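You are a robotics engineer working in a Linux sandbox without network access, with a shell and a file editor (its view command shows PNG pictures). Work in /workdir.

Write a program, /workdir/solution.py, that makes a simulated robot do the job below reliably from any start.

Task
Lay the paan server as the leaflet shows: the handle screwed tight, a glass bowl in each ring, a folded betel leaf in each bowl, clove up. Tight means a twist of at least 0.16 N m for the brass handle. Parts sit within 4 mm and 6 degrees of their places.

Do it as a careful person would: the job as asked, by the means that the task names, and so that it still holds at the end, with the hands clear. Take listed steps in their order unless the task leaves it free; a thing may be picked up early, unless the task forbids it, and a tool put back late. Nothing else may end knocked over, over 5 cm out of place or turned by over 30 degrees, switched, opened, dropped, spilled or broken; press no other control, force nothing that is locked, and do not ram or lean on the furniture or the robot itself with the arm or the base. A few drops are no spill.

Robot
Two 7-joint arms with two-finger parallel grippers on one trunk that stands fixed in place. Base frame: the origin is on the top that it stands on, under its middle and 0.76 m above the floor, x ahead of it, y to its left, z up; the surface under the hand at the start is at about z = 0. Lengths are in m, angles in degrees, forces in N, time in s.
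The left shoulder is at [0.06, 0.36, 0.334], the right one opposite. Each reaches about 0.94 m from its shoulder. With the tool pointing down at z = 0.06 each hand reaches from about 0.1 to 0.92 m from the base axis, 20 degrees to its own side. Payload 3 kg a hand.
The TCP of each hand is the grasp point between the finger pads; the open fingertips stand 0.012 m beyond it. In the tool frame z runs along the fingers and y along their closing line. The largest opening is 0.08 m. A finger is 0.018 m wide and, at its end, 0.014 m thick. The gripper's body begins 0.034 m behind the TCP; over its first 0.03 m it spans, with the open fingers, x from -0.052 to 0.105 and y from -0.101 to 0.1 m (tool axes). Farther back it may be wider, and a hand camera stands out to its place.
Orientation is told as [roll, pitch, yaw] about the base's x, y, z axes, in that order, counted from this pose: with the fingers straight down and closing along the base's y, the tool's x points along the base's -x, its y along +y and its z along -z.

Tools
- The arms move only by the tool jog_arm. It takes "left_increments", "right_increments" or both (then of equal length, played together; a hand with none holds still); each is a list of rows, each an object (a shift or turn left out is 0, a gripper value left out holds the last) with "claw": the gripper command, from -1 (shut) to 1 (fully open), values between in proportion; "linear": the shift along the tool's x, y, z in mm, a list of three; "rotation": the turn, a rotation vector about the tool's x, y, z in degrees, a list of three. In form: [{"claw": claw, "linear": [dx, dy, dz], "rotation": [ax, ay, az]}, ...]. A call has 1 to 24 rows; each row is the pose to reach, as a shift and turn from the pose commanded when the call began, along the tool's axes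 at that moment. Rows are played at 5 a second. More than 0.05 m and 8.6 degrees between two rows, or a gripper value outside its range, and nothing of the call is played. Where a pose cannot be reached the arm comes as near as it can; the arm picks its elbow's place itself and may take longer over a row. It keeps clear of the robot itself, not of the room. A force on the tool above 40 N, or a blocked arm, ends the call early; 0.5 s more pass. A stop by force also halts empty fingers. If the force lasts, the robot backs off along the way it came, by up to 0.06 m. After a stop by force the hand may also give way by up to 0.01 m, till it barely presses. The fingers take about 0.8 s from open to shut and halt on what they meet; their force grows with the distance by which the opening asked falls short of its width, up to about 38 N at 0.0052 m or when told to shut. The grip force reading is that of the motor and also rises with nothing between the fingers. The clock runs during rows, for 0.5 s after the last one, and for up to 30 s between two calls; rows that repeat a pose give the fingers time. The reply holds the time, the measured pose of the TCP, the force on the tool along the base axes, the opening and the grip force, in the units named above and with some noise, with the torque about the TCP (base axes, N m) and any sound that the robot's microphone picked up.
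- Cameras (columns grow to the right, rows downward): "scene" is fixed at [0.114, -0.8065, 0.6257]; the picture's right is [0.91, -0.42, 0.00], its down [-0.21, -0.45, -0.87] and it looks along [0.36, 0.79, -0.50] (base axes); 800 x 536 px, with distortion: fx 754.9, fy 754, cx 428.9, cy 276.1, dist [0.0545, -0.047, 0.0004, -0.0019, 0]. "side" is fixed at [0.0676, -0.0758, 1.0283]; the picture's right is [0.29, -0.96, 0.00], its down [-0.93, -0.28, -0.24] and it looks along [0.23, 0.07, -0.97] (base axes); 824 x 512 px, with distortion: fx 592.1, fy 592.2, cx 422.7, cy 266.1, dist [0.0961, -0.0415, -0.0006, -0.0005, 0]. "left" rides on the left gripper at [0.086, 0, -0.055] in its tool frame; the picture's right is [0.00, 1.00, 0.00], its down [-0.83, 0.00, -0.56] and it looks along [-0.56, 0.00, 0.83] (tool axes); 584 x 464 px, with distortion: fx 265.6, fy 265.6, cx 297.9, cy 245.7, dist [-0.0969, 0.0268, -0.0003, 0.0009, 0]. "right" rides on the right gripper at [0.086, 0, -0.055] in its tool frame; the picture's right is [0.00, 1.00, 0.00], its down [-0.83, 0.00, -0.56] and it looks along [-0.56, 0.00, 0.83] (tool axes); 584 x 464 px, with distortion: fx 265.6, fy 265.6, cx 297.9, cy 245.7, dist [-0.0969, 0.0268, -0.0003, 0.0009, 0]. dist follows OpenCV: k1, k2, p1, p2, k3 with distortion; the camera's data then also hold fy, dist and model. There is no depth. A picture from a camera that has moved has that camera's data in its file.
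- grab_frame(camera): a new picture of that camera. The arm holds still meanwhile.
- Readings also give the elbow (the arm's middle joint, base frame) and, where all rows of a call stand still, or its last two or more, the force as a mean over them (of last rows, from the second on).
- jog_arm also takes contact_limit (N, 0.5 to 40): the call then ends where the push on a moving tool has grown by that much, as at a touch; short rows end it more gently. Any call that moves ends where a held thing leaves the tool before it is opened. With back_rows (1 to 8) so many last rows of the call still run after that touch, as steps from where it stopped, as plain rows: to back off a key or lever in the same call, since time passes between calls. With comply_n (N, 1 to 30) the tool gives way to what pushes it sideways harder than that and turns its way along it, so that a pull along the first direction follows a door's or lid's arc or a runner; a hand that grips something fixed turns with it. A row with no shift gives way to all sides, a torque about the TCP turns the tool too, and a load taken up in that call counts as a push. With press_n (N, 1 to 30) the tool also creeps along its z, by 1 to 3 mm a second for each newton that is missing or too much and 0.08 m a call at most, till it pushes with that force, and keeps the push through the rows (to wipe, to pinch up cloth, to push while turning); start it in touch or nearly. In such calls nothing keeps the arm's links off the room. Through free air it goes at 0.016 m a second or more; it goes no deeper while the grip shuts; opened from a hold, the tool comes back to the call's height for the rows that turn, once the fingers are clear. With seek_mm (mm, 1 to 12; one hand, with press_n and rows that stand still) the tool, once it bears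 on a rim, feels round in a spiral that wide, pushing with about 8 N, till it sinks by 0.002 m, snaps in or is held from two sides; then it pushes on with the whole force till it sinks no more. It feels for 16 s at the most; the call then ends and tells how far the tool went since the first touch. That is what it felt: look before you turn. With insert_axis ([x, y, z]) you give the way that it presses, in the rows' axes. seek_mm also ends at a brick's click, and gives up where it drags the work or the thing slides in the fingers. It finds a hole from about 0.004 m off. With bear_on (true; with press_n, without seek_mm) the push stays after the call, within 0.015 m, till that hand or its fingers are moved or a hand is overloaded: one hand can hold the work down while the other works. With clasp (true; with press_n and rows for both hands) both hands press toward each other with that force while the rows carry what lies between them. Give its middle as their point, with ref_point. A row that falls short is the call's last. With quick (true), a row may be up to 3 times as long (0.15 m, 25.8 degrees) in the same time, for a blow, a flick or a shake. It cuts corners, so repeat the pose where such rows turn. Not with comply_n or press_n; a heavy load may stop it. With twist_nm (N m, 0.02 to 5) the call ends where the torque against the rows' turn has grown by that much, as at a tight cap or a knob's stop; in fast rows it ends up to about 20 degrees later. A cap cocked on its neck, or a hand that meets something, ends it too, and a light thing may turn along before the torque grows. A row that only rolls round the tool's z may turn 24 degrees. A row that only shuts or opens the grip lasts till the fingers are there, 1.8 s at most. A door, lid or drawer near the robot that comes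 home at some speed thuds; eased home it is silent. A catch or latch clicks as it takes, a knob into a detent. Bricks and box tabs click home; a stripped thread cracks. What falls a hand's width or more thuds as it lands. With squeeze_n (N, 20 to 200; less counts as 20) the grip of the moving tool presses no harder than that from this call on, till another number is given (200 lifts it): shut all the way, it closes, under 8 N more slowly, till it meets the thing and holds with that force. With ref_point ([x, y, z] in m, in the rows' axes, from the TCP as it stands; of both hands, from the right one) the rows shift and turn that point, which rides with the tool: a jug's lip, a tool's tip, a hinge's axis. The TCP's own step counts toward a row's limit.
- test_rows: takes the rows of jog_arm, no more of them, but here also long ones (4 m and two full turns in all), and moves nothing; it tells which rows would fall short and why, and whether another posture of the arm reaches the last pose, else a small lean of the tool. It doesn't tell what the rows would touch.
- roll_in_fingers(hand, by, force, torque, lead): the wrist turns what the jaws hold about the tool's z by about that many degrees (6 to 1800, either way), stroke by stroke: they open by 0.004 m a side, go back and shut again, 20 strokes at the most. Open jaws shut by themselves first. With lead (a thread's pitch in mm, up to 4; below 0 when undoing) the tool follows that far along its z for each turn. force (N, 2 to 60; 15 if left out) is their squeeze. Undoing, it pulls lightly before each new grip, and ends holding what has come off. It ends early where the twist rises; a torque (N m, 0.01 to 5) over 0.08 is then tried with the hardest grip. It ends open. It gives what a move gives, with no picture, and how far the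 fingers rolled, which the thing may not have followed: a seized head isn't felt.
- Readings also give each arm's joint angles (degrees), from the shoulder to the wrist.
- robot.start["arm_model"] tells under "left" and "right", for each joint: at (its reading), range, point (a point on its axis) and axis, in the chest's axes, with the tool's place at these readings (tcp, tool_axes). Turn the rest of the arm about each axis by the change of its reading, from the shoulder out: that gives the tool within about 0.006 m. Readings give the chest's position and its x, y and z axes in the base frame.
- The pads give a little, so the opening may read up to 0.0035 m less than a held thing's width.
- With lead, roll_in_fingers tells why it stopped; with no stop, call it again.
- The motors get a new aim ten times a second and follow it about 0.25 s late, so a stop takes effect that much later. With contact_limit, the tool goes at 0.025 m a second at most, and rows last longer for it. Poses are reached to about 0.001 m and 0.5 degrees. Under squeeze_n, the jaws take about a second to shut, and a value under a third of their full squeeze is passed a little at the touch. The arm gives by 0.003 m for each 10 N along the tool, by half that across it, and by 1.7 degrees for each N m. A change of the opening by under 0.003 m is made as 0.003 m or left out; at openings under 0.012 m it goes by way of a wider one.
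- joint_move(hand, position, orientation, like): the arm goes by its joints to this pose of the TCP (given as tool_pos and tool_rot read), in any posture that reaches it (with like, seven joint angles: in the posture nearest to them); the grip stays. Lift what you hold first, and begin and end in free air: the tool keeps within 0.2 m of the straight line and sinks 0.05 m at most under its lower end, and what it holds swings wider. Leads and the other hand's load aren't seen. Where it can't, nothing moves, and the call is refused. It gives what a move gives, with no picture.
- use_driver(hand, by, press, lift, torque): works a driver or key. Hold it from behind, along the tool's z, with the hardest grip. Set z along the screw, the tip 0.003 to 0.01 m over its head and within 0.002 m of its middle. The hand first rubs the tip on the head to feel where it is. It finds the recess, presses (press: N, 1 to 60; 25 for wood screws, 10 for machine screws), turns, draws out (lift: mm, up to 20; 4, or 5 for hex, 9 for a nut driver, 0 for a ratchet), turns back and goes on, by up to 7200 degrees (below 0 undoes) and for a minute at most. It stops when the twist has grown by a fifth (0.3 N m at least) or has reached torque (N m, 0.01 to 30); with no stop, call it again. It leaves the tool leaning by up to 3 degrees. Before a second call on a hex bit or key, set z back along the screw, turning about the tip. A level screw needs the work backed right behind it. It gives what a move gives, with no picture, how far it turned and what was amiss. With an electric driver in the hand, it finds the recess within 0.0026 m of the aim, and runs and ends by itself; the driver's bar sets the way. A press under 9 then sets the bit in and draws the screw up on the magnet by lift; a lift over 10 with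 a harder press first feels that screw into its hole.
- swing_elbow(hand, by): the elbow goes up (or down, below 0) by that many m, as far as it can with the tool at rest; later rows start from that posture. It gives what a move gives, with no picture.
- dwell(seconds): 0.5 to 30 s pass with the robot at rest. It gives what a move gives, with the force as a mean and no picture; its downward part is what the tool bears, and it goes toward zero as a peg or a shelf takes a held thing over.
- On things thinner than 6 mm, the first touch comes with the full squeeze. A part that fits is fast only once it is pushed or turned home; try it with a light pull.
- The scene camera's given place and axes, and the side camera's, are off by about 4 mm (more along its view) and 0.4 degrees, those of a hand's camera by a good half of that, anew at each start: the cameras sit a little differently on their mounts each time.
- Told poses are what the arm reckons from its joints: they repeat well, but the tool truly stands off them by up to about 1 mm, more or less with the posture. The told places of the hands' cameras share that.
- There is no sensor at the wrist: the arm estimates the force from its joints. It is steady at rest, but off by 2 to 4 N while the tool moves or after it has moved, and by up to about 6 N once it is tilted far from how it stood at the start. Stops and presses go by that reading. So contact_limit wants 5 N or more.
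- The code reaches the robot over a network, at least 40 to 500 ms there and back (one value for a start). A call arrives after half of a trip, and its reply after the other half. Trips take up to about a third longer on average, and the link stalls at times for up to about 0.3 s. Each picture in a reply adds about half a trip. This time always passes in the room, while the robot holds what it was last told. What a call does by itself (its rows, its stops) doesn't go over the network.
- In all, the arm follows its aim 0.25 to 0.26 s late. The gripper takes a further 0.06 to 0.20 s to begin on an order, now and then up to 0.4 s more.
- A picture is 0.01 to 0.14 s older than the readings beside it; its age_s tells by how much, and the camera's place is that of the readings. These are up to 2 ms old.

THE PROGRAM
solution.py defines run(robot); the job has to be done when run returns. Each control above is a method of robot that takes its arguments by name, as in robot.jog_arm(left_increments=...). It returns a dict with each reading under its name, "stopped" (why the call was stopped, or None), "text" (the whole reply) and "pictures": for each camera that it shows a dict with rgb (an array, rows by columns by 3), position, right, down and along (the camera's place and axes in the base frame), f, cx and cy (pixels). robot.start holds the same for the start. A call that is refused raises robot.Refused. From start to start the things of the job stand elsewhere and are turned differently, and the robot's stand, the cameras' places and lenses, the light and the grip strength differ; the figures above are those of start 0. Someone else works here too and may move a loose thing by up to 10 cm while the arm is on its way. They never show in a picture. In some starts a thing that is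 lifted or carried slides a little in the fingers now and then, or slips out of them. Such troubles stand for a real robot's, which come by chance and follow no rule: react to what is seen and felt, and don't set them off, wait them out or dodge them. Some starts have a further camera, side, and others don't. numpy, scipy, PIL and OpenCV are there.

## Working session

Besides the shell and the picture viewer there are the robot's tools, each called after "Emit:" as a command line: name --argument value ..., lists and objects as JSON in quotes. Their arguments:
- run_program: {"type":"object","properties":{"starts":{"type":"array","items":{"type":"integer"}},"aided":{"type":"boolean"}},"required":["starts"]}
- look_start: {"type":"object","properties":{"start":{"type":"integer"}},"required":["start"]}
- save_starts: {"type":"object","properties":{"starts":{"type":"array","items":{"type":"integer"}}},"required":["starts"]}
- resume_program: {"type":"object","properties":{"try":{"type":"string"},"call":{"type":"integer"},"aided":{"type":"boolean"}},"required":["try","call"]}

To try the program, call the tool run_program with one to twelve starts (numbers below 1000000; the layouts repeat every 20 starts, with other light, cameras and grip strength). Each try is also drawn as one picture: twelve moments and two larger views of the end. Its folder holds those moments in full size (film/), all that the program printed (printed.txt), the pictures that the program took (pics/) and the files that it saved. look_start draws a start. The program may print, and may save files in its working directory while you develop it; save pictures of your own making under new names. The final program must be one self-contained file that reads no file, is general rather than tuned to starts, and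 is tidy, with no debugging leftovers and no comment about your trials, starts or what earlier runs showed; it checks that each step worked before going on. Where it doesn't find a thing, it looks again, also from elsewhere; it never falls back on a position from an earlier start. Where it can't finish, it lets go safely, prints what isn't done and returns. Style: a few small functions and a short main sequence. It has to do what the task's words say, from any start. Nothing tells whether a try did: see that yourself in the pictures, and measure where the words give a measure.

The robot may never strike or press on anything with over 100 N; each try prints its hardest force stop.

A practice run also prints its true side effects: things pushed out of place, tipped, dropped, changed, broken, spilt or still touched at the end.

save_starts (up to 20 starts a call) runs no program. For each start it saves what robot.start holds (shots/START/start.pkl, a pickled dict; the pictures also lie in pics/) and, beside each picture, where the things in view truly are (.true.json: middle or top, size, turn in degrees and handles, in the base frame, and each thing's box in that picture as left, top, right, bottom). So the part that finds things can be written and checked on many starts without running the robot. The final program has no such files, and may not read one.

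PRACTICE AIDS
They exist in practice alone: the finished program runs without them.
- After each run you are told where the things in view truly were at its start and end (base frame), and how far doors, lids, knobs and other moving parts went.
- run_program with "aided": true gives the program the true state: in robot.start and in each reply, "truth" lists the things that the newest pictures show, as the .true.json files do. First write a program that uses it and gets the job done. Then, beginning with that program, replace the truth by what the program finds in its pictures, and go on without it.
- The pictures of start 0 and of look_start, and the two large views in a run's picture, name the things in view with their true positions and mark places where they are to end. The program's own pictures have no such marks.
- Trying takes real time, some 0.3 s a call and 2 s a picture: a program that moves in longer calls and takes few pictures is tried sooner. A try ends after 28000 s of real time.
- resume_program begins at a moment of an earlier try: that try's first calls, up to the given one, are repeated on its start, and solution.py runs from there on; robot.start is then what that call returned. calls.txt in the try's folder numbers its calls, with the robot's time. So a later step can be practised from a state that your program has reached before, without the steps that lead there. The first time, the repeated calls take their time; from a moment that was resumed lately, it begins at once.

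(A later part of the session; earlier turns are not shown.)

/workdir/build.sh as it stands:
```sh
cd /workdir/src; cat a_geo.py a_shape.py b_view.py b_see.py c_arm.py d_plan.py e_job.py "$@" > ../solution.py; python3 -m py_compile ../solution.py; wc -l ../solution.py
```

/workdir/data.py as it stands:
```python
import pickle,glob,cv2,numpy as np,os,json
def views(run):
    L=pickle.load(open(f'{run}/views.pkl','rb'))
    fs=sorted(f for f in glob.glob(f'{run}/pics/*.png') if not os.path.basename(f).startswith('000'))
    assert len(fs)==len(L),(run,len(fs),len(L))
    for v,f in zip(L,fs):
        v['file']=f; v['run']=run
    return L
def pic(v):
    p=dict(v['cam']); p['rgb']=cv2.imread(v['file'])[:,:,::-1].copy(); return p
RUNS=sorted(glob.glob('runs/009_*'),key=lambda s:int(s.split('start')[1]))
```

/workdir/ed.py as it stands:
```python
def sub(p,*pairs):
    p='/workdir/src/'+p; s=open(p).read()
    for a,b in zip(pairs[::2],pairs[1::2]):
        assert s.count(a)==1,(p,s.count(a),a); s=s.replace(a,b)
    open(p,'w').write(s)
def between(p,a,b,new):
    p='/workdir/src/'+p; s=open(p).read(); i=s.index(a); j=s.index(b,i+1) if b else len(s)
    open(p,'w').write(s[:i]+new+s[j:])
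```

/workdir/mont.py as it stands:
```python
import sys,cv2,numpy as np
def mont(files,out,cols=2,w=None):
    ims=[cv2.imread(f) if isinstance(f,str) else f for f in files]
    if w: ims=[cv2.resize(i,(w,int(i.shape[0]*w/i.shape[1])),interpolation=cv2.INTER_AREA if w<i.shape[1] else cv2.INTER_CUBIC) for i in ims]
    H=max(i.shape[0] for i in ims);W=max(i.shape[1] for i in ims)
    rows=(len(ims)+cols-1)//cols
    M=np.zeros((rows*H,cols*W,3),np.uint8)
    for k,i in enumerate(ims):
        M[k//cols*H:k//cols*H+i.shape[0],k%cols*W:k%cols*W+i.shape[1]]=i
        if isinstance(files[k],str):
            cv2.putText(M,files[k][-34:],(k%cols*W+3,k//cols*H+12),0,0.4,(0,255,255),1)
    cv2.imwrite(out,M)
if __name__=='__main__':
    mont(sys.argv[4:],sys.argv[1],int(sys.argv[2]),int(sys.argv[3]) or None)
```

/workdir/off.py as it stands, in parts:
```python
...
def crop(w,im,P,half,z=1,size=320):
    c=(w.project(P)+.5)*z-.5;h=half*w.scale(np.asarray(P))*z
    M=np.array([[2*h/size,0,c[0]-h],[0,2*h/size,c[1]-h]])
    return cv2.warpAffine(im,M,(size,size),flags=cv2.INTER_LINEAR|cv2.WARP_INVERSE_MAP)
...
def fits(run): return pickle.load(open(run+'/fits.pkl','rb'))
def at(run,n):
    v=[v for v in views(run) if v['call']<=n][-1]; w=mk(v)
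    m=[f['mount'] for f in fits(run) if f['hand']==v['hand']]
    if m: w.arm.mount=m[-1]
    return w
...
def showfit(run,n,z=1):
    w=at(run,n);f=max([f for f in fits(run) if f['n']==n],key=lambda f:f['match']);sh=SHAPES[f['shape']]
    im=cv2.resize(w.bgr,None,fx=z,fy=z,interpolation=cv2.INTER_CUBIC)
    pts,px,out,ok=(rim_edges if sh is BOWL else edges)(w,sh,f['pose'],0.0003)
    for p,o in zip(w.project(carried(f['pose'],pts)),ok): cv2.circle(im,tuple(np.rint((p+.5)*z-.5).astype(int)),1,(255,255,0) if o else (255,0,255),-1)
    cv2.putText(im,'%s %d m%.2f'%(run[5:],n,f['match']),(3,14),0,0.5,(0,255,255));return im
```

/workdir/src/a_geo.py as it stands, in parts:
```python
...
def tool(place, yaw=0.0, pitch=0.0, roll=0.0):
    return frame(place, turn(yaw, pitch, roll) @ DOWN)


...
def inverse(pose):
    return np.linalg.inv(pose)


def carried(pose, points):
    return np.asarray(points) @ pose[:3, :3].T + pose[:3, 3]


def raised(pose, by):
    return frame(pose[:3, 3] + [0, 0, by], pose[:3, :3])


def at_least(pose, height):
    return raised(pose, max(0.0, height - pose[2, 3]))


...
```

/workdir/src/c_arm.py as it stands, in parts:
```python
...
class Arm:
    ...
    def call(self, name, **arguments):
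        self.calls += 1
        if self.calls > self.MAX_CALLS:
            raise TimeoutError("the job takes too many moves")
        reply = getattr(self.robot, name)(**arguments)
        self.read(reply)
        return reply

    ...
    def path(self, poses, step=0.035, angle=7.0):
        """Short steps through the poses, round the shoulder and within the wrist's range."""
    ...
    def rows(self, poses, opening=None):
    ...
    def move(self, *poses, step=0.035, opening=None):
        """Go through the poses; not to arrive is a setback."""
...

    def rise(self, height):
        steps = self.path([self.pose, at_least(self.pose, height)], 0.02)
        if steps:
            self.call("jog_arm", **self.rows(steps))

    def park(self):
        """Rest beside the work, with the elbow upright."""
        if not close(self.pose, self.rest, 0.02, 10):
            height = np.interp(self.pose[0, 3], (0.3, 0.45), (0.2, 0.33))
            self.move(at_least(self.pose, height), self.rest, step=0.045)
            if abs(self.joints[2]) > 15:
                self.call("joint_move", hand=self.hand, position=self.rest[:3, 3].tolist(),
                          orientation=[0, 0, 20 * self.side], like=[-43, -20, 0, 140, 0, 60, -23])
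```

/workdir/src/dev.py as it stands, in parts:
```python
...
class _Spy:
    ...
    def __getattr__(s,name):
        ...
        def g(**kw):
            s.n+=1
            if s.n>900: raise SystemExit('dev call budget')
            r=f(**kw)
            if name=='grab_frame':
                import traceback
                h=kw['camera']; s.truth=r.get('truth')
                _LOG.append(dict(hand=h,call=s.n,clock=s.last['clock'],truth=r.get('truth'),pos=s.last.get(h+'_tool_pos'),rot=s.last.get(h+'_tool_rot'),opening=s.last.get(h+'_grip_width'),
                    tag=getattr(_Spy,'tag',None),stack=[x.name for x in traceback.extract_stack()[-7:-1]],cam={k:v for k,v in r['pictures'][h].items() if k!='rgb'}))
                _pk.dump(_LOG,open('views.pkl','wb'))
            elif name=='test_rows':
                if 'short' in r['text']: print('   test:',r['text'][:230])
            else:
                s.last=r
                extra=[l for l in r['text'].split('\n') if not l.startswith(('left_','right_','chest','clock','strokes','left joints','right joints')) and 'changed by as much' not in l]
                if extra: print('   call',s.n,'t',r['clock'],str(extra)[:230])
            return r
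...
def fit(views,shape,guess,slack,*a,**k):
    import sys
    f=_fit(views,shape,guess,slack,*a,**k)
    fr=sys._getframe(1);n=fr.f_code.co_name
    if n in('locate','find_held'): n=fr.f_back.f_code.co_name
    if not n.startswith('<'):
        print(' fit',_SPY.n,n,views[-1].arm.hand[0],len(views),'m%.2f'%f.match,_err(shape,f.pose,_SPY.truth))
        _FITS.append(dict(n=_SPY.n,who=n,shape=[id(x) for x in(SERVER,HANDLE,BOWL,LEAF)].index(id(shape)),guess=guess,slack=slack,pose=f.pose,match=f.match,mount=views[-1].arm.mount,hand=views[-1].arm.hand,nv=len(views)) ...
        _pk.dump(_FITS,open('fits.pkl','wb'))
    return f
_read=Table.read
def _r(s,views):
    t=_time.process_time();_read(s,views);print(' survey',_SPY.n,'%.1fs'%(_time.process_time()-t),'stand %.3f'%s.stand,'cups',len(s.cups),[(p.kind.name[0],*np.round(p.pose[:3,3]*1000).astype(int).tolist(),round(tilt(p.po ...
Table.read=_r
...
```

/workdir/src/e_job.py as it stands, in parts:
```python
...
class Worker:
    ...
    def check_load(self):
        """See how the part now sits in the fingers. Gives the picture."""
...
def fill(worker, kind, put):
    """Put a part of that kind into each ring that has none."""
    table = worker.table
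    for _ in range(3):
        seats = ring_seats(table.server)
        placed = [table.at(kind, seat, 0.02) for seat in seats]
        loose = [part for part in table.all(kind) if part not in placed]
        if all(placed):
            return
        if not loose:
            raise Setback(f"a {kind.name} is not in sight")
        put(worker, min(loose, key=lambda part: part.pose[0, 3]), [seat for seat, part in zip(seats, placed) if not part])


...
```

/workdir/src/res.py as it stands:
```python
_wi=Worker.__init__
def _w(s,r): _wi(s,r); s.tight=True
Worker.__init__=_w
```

```bash
cd /workdir; cut -c1-250 runs/012_start22/printed.txt | head -70
```

```text
 fit 13 survey l 5 m0.69 server [255   5   0] t0.1 err [-0.5  0.2 -0.2] T0
 fit 28 survey r 5 m0.69 server [255   5  -1] t0.1 err [-0.5 -0.1 -0.5] T0
 survey 28 8.0s stand 0.499 cups 6 [('h', 255, 5, 21, 0), ('l', 355, -153, 9, 4), ('l', 336, -220, 10, 5), ('l', 179, -164, 8, 4), ('b', 318, 5, 16, 0), ('b', 221, 59, 16, 0), ('b', 224, -52, 16, 0)]
 fit 37 lay_leaf l 2 m1.00 leaf [ 180 -165    8] t1.1 err [-0.2 -0.4  0.5] T0 y-0.2
   test: left hand would fall short: row 2, 3, 4, 5, 6 (row 2: the arm would meet the other arm; short by 0.004 m and 3.0 degrees; another posture of the arm reaches the last pose)
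   test: left hand would fall short: row 2, 3, 4, 5, 6, 7 (row 2: the arm would meet the other arm; short by 0.009 m and 7.0 degrees; another posture of the arm reaches the last pose)
 fit 42 pick_up l 1 m1.00 leaf [ 180 -165   10] t0.9 err [ 0.1 -0.1  2.3] T0 y0.1
 fit 42 pick_up l 3 m0.96 leaf [ 179 -165    8] t0.3 err [-0.2 -0.4  0.8] T0 y-0.2
 fit 42 pick_up l 1 m1.00 leaf [ 180 -166    8] t0.3 err [-0.2 -0.6  1. ] T0 y-0.2
SETBACK the fingers met something beside the leaf
 survey 55 6.6s stand 0.499 cups 6 [('h', 255, 6, 20, 0), ('l', 355, -153, 8, 4), ('l', 179, -164, 8, 5), ('l', 336, -220, 9, 3), ('b', 318, 5, 16, 0), ('b', 224, -51, 16, 0), ('b', 221, 59, 16, 0)]
 fit 64 lay_leaf l 2 m1.00 leaf [ 180 -165    8] t1.1 err [ 0.1 -0.7  0.7] T0 y-0.4
   test: left hand would fall short: row 2, 3, 4, 5, 6 (row 2: the arm would meet the other arm; short by 0.003 m and 2.0 degrees; another posture of the arm reaches the last pose)
   test: left hand would fall short: row 2, 3, 4, 5, 6, 7 (row 2: the arm would meet the other arm; short by 0.008 m and 7.0 degrees; another posture of the arm reaches the last pose)
 fit 69 pick_up l 1 m1.00 leaf [ 180 -165   10] t0.8 err [ 0.3 -0.2  2.4] T0 y0.1
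 fit 69 pick_up l 3 m0.99 leaf [ 180 -166    9] t0.7 err [ 0.1 -0.6  1.1] T0 y-0.4
 fit 69 pick_up l 1 m1.00 leaf [ 180 -166    9] t0.7 err [ 0.1 -0.7  1.2] T0 y-0.4
SETBACK the fingers met something beside the leaf
 survey 81 7.7s stand 0.499 cups 6 [('h', 255, 5, 21, 0), ('l', 355, -153, 8, 5), ('l', 179, -165, 7, 4), ('l', 336, -220, 8, 5), ('b', 318, 5, 16, 0), ('b', 221, 59, 16, 0), ('b', 224, -51, 16, 0)]
 fit 89 lay_leaf l 2 m1.00 leaf [ 180 -165    8] t0.9 err [-0.4  0.3  0.9] T0 y-0.2
   test: left hand would fall short: row 2, 3, 4, 5, 6, 9 (row 2: the arm would meet the other arm; short by 0.003 m and 2.0 degrees; another posture of the arm reaches the last pose)
   test: left hand would fall short: row 2, 3, 4, 5, 6, 7, 9 (row 2: the arm would meet the other arm; short by 0.008 m and 7.0 degrees; another posture of the arm reaches the last pose)
 fit 94 pick_up l 1 m0.98 leaf [ 181 -166   10] t0.4 err [-0.   0.4  2.4] T0 y-0.0
 fit 94 pick_up l 3 m0.98 leaf [ 180 -166    9] t0.1 err [-0.4  0.3  1.1] T0 y-0.1
 fit 94 pick_up l 1 m1.00 leaf [ 180 -166    9] t0.2 err [-0.3  0.   1.3] T0 y-0.1
 grip 97 l 0.0385 -> 0.0381 3.1 [ 0.1847 -0.1684  0.0291] [-10.2, 13.0, -109.2] [0.2, 0.0, 1.1]
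   call 98 t 617.5 ['stopped in row 1 (left hand): the held thing left the tool; the commanded pose is now the measured one']
SETBACK the left hand did not get there (stopped in row 1 (left hand): the held thing left the tool; the commanded pose is now the measured one)
Traceback (most recent call last):
  File "solution.py", line 1036, in run
    fill(worker, LEAVES, lay_leaf)
    ~~~~^^^^^^^^^^^^^^^^^^^^^^^^^^
  File "solution.py", line 1026, in fill
    put(worker, min(loose, key=lambda part: part.pose[0, 3]), [seat for seat, part in zip(seats, placed) if not part])
    ~~~^^^^^^^^^^^^^^^^^^^^^^^^^^^^^^^^^^^^^^^^^^^^^^^^^^^^^^^^^^^^^^^^^^^^^^^^^^^^^^^^^^^^^^^^^^^^^^^^^^^^^^^^^^^^^^^
  File "solution.py", line 998, in lay_leaf
    worker.pick_up(leaf, grip, views, (5, 5, 4, 8, 8, 8))
    ~~~~~~~~~~~~~~^^^^^^^^^^^^^^^^^^^^^^^^^^^^^^^^^^^^^^^
  File "solution.py", line 862, in pick_up
    arm.move(raised(arm.pose, 0.008), raised(arm.pose, 0.03), step=0.006)
    ~~~~~~~~^^^^^^^^^^^^^^^^^^^^^^^^^^^^^^^^^^^^^^^^^^^^^^^^^^^^^^^^^^^^^
  File "solution.py", line 601, in move
    raise Setback(f"the {self.hand} hand did not get there ({stopped})")
<run_path>.Setback: the left hand did not get there (stopped in row 1 (left hand): the held thing left the tool; the commanded pose is now the measured one)

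During handling of the above exception, another exception occurred:

Traceback (most recent call last):
  File "solution.py", line 1102, in run
    _SPY=_Spy(robot); np.set_printoptions(suppress=True); _run(_SPY); print('END calls',_SPY.n,'pics',len(_LOG),'clock',_SPY.last['clock'],'real',round(_time.time()-_SPY.t0))
                                                          ~~~~^^^^^^
  File "solution.py", line 1041, in run
    worker.back_off()
    ~~~~~~~~~~~~~~~^^
  File "solution.py", line 906, in back_off
    self.check_load()
    ~~~~~~~~~~~~~~~^^
  File "solution.py", line 868, in check_load
    found = find_held(view.without(self.table.server) if part.kind is HANDLES else view,
  File "solution.py", line 495, in find_held
    found = fit([view], held, view.tool, slack, 0.004)
  File "solution.py", line 1087, in fit
    print(' fit',_SPY.n,n,views[-1].arm.hand[0],len(views),'m%.2f'%f.match,_err(shape,f.pose,_SPY.truth))
                                                                           ~~~~^^^^^^^^^^^^^^^^^^^^^^^^^
  File "solution.py", line 1073, in _err
```

View /workdir/runs/012_start22/film.png

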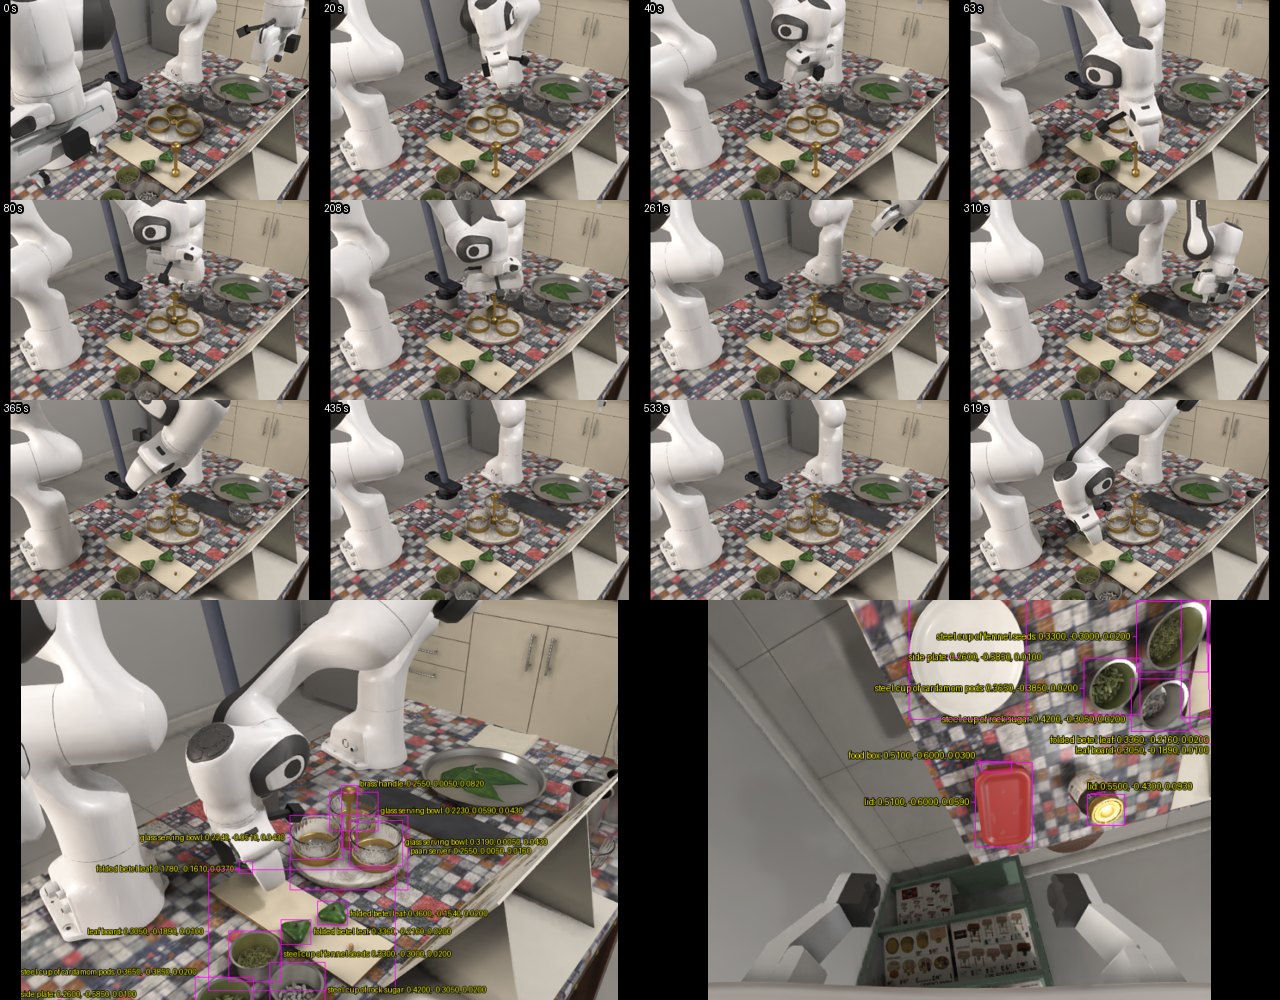

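```bash
cd /workdir; python3 - <<'E'
from ed import *
sub('dev.py',"""                if extra: print""","""                if r.get('stopped') and name=='jog_arm':
                    h='left' if 'left_increments' in kw else 'right'; print('   stop',s.n,str(r['stopped'])[:50],'rows',len(kw[h+'_increments']),'from',prev[h+'_tool_pos'],prev[h+'_force'],'to',r[h+'_tool_pos'],r[h+'_force'],r[h+'_grip_width'],r[h+'_grasp_force'])
                if extra: print""","                s.last=r\n","                prev=s.last; s.last=r\n",
"""    fr=sys._getframe(1);n=fr.f_code.co_name
    if n in('locate','find_held'): n=fr.f_back.f_code.co_name
    if not n.startswith('<'):
""","""    fr=sys._getframe(1);n=fr.f_code.co_name
    if n=='locate': n=fr.f_back.f_code.co_name
    if n!='find_held': _note(n,views,shape,guess,slack,f)
    return f
_held=find_held
def find_held(view,shape,grip,slack):
    f=_held(view,shape,grip,slack); _note('held',[view],shape,view.tool@inverse(grip),slack,f); return f
def _note(n,views,shape,guess,slack,f):
    if not n.startswith('<'):
""","""open('fits.pkl','wb'))
    return f
""","""open('fits.pkl','wb'))
""")
sub('e_job.py','''        arm.move(raised(arm.pose, 0.008), raised(arm.pose, 0.03), step=0.006)
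        self.check_load()
''','''        for _ in range(3):
            if not arm.rise((part.pose @ grip)[2, 3] + 0.03, 0.006):
                break
        self.check_load()
''')
between('c_arm.py','    def rise(','    def park','''    def rise(self, height, step=0.02):
        """Go straight up to a height; True if the move was stopped."""
        steps = self.path([self.pose, at_least(self.pose, height)], step)[:24]
        return bool(steps and self.call("jog_arm", **self.rows(steps))["stopped"])

''')
E
sh build.sh dev.py res.py
```

```text
1114 ../solution.py
```

Emit:
resume_program --try "runs/011_start22" --call 146 --aided true

```text
start 22: the program ran to its end; ended at 629 s after 123 calls; force stops 0; side effects: none; picture: runs/013_start22/film.png
truly, at the start (base frame, m): paan server middle [0.255, 0.005, 0.016], turned -90.0 degrees; glass serving bowl middle [0.187, 0.2, 0.035], turned -90.0 degrees; folded betel leaf middle [0.179, -0.161, 0.02], turned 101.0 degrees; glass serving bowl middle [0.305, 0.2, 0.035], turned -50.0 degrees; folded betel leaf middle [0.335, -0.215, 0.02], turned 84.0 degrees; glass serving bowl middle [0.423, 0.2, 0.035], turned -10.0 degrees; folded betel leaf middle [0.359, -0.153, 0.02], turned -4.0 degrees; brass handle middle [0.42, -0.188, 0.071], turned -90.0 degrees; lid middle [0.55, -0.43, 0.093], turned -102.0 degrees; leaflet middle [0.595, -0.021, 0.133], turned -91.0 degrees; lid middle [0.51, -0.6, 0.059], turned -12.0 degrees; honey jar middle [0.55, -0.43, 0.048], turned -102.0 degrees; food box middle [0.51, -0.6, 0.03], turned -12.0 degrees; steel cup of cardamom pods middle [0.365, -0.385, 0.02], turned -90.0 degrees; steel cup of rock sugar middle [0.42, -0.305, 0.02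], turned -90.0 degrees; side plate middle [0.26, -0.585, 0.01], turned -90.0 degrees
truly, at the end (base frame, m): paan server middle [0.255, 0.005, 0.016], turned -90.0 degrees; glass serving bowl middle [0.224, -0.051, 0.043], turned 104.0 degrees; folded betel leaf middle [0.227, 0.062, 0.033], turned 32.0 degrees; glass serving bowl middle [0.318, 0.003, 0.043], turned -67.0 degrees; folded betel leaf middle [0.322, 0.002, 0.033], turned 30.0 degrees; glass serving bowl middle [0.223, 0.059, 0.043], turned 8.0 degrees; folded betel leaf middle [0.227, -0.049, 0.033], turned 35.0 degrees; brass handle middle [0.255, 0.005, 0.082], turned -50.0 degrees; lid middle [0.51, -0.6, 0.059], turned -12.0 degrees; side plate middle [0.26, -0.585, 0.01], turned -90.0 degrees; napkin middle [0.26, 0.635, 0.002], its own corners [[0.183, 0.703, 0.001], [0.182, 0.697, 0.002], [0.187, 0.698, 0.003], [0.189, 0.7, 0.004]], 27% lying open; water jug middle [0.59, 0.61, 0.105], turned -125.0 degrees; food box middle [0.51, -0.6, 0.03], turned -12.0 degrees; lid middle [0.55, -0.43, 0.093], turned -102.0 degrees; fresh betel leaf middle [0.349, 0.444, 0.005], its own corners [[0.291, 0.461, 0.004], [0.306, 0.402, 0.006], [0.362, 0.412, 0.005], [0.345, 0.479, 0.004]], 100% lying open; steel thali middle [0.32, 0.41, 0.012], turned -90.0 degrees
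T0 y-0.0
 fit 67 pick_up l 1 m0.93 leaf [ 336 -218   11] t0.6 err [1.6 1.1 3.3] T0 y0.8
 fit 67 pick_up l 3 m0.88 leaf [ 335 -219    9] t2.4 err [ 0.5 -0.4  1.3] T0 y0.1
 fit 67 pick_up l 1 m0.83 leaf [ 335 -219    9] t2.4 err [ 0.5 -0.3  1.4] T0 y0.1
 grip 70 l 0.0385 -> 0.0381 9.8 [ 0.3395 -0.2207  0.0255] [-1.4, -14.7, -125.4] [-1.3, -1.6, 2.7]
   stop 71 stopped in row 1 (left hand): the held thing left  rows 6 from [0.3395, -0.2207, 0.0255] [-1.3, -1.6, 2.7] to [0.3396, -0.2206, 0.0267] [-1.0, -0.4, -0.1] 0.0394 0.1
   call 71 t 537.9 ['stopped in row 1 (left hand): the held thing left the tool; the commanded pose is now the measured one']
 fit 73 held l 1 m0.51 leaf [ 331 -226   37] t14.0 err [-1.3 -4.6 -1. ] T0 y4.2
 fit 75 held l 1 m0.73 leaf [317   5  86] t0.4 err [-1.4  0.6  0.4] T2 y0.6
 fit 76 bring_to_server l 1 m0.53 server [256   5   0] t0.0 err [ 0.6 -0.2  0. ] T0
 fit 78 held l 1 m0.47 leaf [318   7  48] t15.2 err [-3.5  1.1  3.4] T2 y2.3
 grip 79 l 0.043 -> 0.0432 0.0 [0.3199 0.0008 0.0636] [0.1, -13.5, 179.1] [-1.0, -2.3, 0.1]
 fit 87 lay_leaf l 2 m1.00 leaf [ 355 -153    9] t1.2 err [-0.1 -0.3  1.2] T0 y0.0
 fit 90 pick_up l 1 m0.97 leaf [ 355 -154   10] t3.0 err [-0.3 -0.2  2.4] T0 y0.5
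 fit 90 pick_up l 3 m0.98 leaf [ 355 -154    9] t3.4 err [-0.3 -0.2  1.9] T0 y0.1
 fit 90 pick_up l 1 m0.98 leaf [ 355 -154    9] t3.4 err [-0.3 -0.3  2. ] T0 y0.2
   stop 93 stopped in row 1 (left hand): the held thing left  rows 1 from [0.3591, -0.1547, 0.0263] [1.2, -1.5, 0.5] to [0.3591, -0.1547, 0.0265] [1.1, -1.6, 0.7] 0.0384 1.2
   call 93 t 577.6 ['stopped in row 1 (left hand): the held thing left the tool; the commanded pose is now the measured one']
 grip 93 l 0.0385 -> 0.0384 1.2 [ 0.3591 -0.1547  0.0265] [1.6, 15.1, -93.5] [1.1, -1.6, 0.7]
 fit 95 held l 1 m0.81 leaf [ 355 -154   39] t3.8 err [-0.2 -1.   1.1] T0 y-0.8
 fit 97 held l 1 m0.94 leaf [224 -49  86] t2.0 err [ 0.1 -0.8 -0. ] T4 y-1.2
 fit 98 bring_to_server l 1 m0.41 server [255   5   0] t0.0 err [0.2 0.5 0. ] T0
 fit 100 held l 1 m0.94 leaf [222 -51  49] t0.3 err [-0.2 -0.5  0.8] T2 y-0.8
 grip 101 l 0.043 -> 0.0435 0.1 [ 0.2263 -0.0486  0.0674] [1.3, 16.8, -59.0] [0.7, -1.3, 0.2]
 fit 108 inspect_leaves l 2 m1.00 leaf [318  -1  22] t1.0 err [ 0.1 -0.6  1.5] T1 y0.4
 fit 114 inspect_leaves l 2 m0.99 leaf [223  60  22] t0.8 err [-0.1 -0.3  1.7] T0 y-0.2
 fit 120 inspect_leaves l 2 m1.00 leaf [223 -52  22] t1.1 err [-0.1 -0.8  1.8] T0 y0.4
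END calls 123 pics 35 clock 629.3 real 184
```

```bash
cd /workdir; cut -c1-250 runs/013_start22/printed.txt | head -28; cat > t13.py <<'E'
from off import *
run=sys.argv[1]; ns=[int(a) for a in sys.argv[2:]]
ims=[]
for n in ns:
    w=at(run,n);f=[f for f in fits(run) if f['n']==n][-1]
    im=crop(w,showfit(run,n,3),carried(f['pose'],[0,0,0.012]),0.06,3,420); cv2.putText(im,'%d m%.2f'%(n,f['match']),(3,14),0,0.5,(0,255,255)); ims.append(im)
mont(ims,'v/a.png',4)
E
python3 t13.py runs/013_start22 $(grep "held l" runs/013_start22/printed.txt | awk '{print $2}') 67 108
```

```text
 fit 13 survey l 5 m0.68 server [255   5   0] t0.1 err [-0.2  0.1 -0.1] T0
 fit 28 survey r 5 m0.69 server [255   5  -1] t0.1 err [-0.3  0.  -0.5] T0
 survey 28 7.4s stand 0.499 cups 6 [('h', 255, 5, 21, 0), ('l', 355, -152, 9, 4), ('l', 336, -219, 10, 4), ('l', 179, -164, 8, 3), ('b', 318, 5, 16, 0), ('b', 221, 59, 16, 0), ('b', 224, -52, 16, 0)]
 fit 38 lay_leaf l 2 m1.00 leaf [ 180 -165    8] t1.3 err [ 0.1 -0.3  1.1] T0 y-0.3
   test: left hand would fall short: row 2, 3, 4, 5, 6 (row 2: the arm would meet the other arm; short by 0.004 m and 3.0 degrees; another posture of the arm reaches the last pose)
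   test: left hand would fall short: row 2, 3, 4, 5, 6, 7 (row 2: the arm would meet the other arm; short by 0.008 m and 7.0 degrees; another posture of the arm reaches the last pose)
 fit 43 pick_up l 1 m1.00 leaf [ 180 -165   10] t0.8 err [ 0.4 -0.1  2.6] T0 y0.1
 fit 43 pick_up l 3 m0.97 leaf [ 180 -165    9] t0.9 err [ 0.1 -0.3  1.3] T0 y-0.3
 fit 43 pick_up l 1 m1.00 leaf [ 180 -165    9] t0.9 err [ 0.1 -0.5  1.5] T0 y-0.3
   stop 45 stopped in row 8 (left hand): the force on the too rows 8 from [0.1843, -0.1686, 0.0551] [0.8, -0.4, -0.7] to [0.1843, -0.1687, 0.0293] [-1.4, -1.0, -0.1] 0.0544 0.2
 grip 46 l 0.0385 -> 0.0388 1.8 [ 0.1845 -0.1687  0.0292] [-10.2, 13.8, -109.4] [-1.0, -0.8, -0.5]
 fit 48 held l 1 m0.73 leaf [ 179 -164   33] t4.9 err [-0.1 -2.  -1.5] T0 y-2.5
 fit 50 held l 1 m0.87 leaf [223  58  90] t5.4 err [-0.2 -1.   2. ] T5 y-1.0
 fit 52 held l 1 m0.89 leaf [224  60  87] t1.4 err [-0.9 -0.8  1.8] T1 y-2.5
 fit 53 bring_to_server l 1 m0.39 server [256   4   0] t0.0 err [ 0.6 -0.7  0. ] T0
 fit 55 held l 1 m0.92 leaf [223  59  50] t1.1 err [-0.5 -1.4  1.3] T1 y-2.0
 grip 56 l 0.043 -> 0.0428 0.1 [0.222  0.0546 0.0696] [-9.3, 14.3, -177.6] [1.2, 0.9, -0.3]
 fit 64 lay_leaf l 2 m0.93 leaf [ 335 -220    8] t0.9 err [ 0.6 -0.5  0.9] T0 y-0.0
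 fit 67 pick_up l 1 m0.93 leaf [ 336 -218   11] t0.6 err [1.6 1.1 3.3] T0 y0.8
 fit 67 pick_up l 3 m0.88 leaf [ 335 -219    9] t2.4 err [ 0.5 -0.4  1.3] T0 y0.1
 fit 67 pick_up l 1 m0.83 leaf [ 335 -219    9] t2.4 err [ 0.5 -0.3  1.4] T0 y0.1
 grip 70 l 0.0385 -> 0.0381 9.8 [ 0.3395 -0.2207  0.0255] [-1.4, -14.7, -125.4] [-1.3, -1.6, 2.7]
   stop 71 stopped in row 1 (left hand): the held thing left  rows 6 from [0.3395, -0.2207, 0.0255] [-1.3, -1.6, 2.7] to [0.3396, -0.2206, 0.0267] [-1.0, -0.4, -0.1] 0.0394 0.1
   call 71 t 537.9 ['stopped in row 1 (left hand): the held thing left the tool; the commanded pose is now the measured one']
 fit 73 held l 1 m0.51 leaf [ 331 -226   37] t14.0 err [-1.3 -4.6 -1. ] T0 y4.2
 fit 75 held l 1 m0.73 leaf [317   5  86] t0.4 err [-1.4  0.6  0.4] T2 y0.6
 fit 76 bring_to_server l 1 m0.53 server [256   5   0] t0.0 err [ 0.6 -0.2  0. ] T0
 fit 78 held l 1 m0.47 leaf [318   7  48] t15.2 err [-3.5  1.1  3.4] T2 y2.3
```

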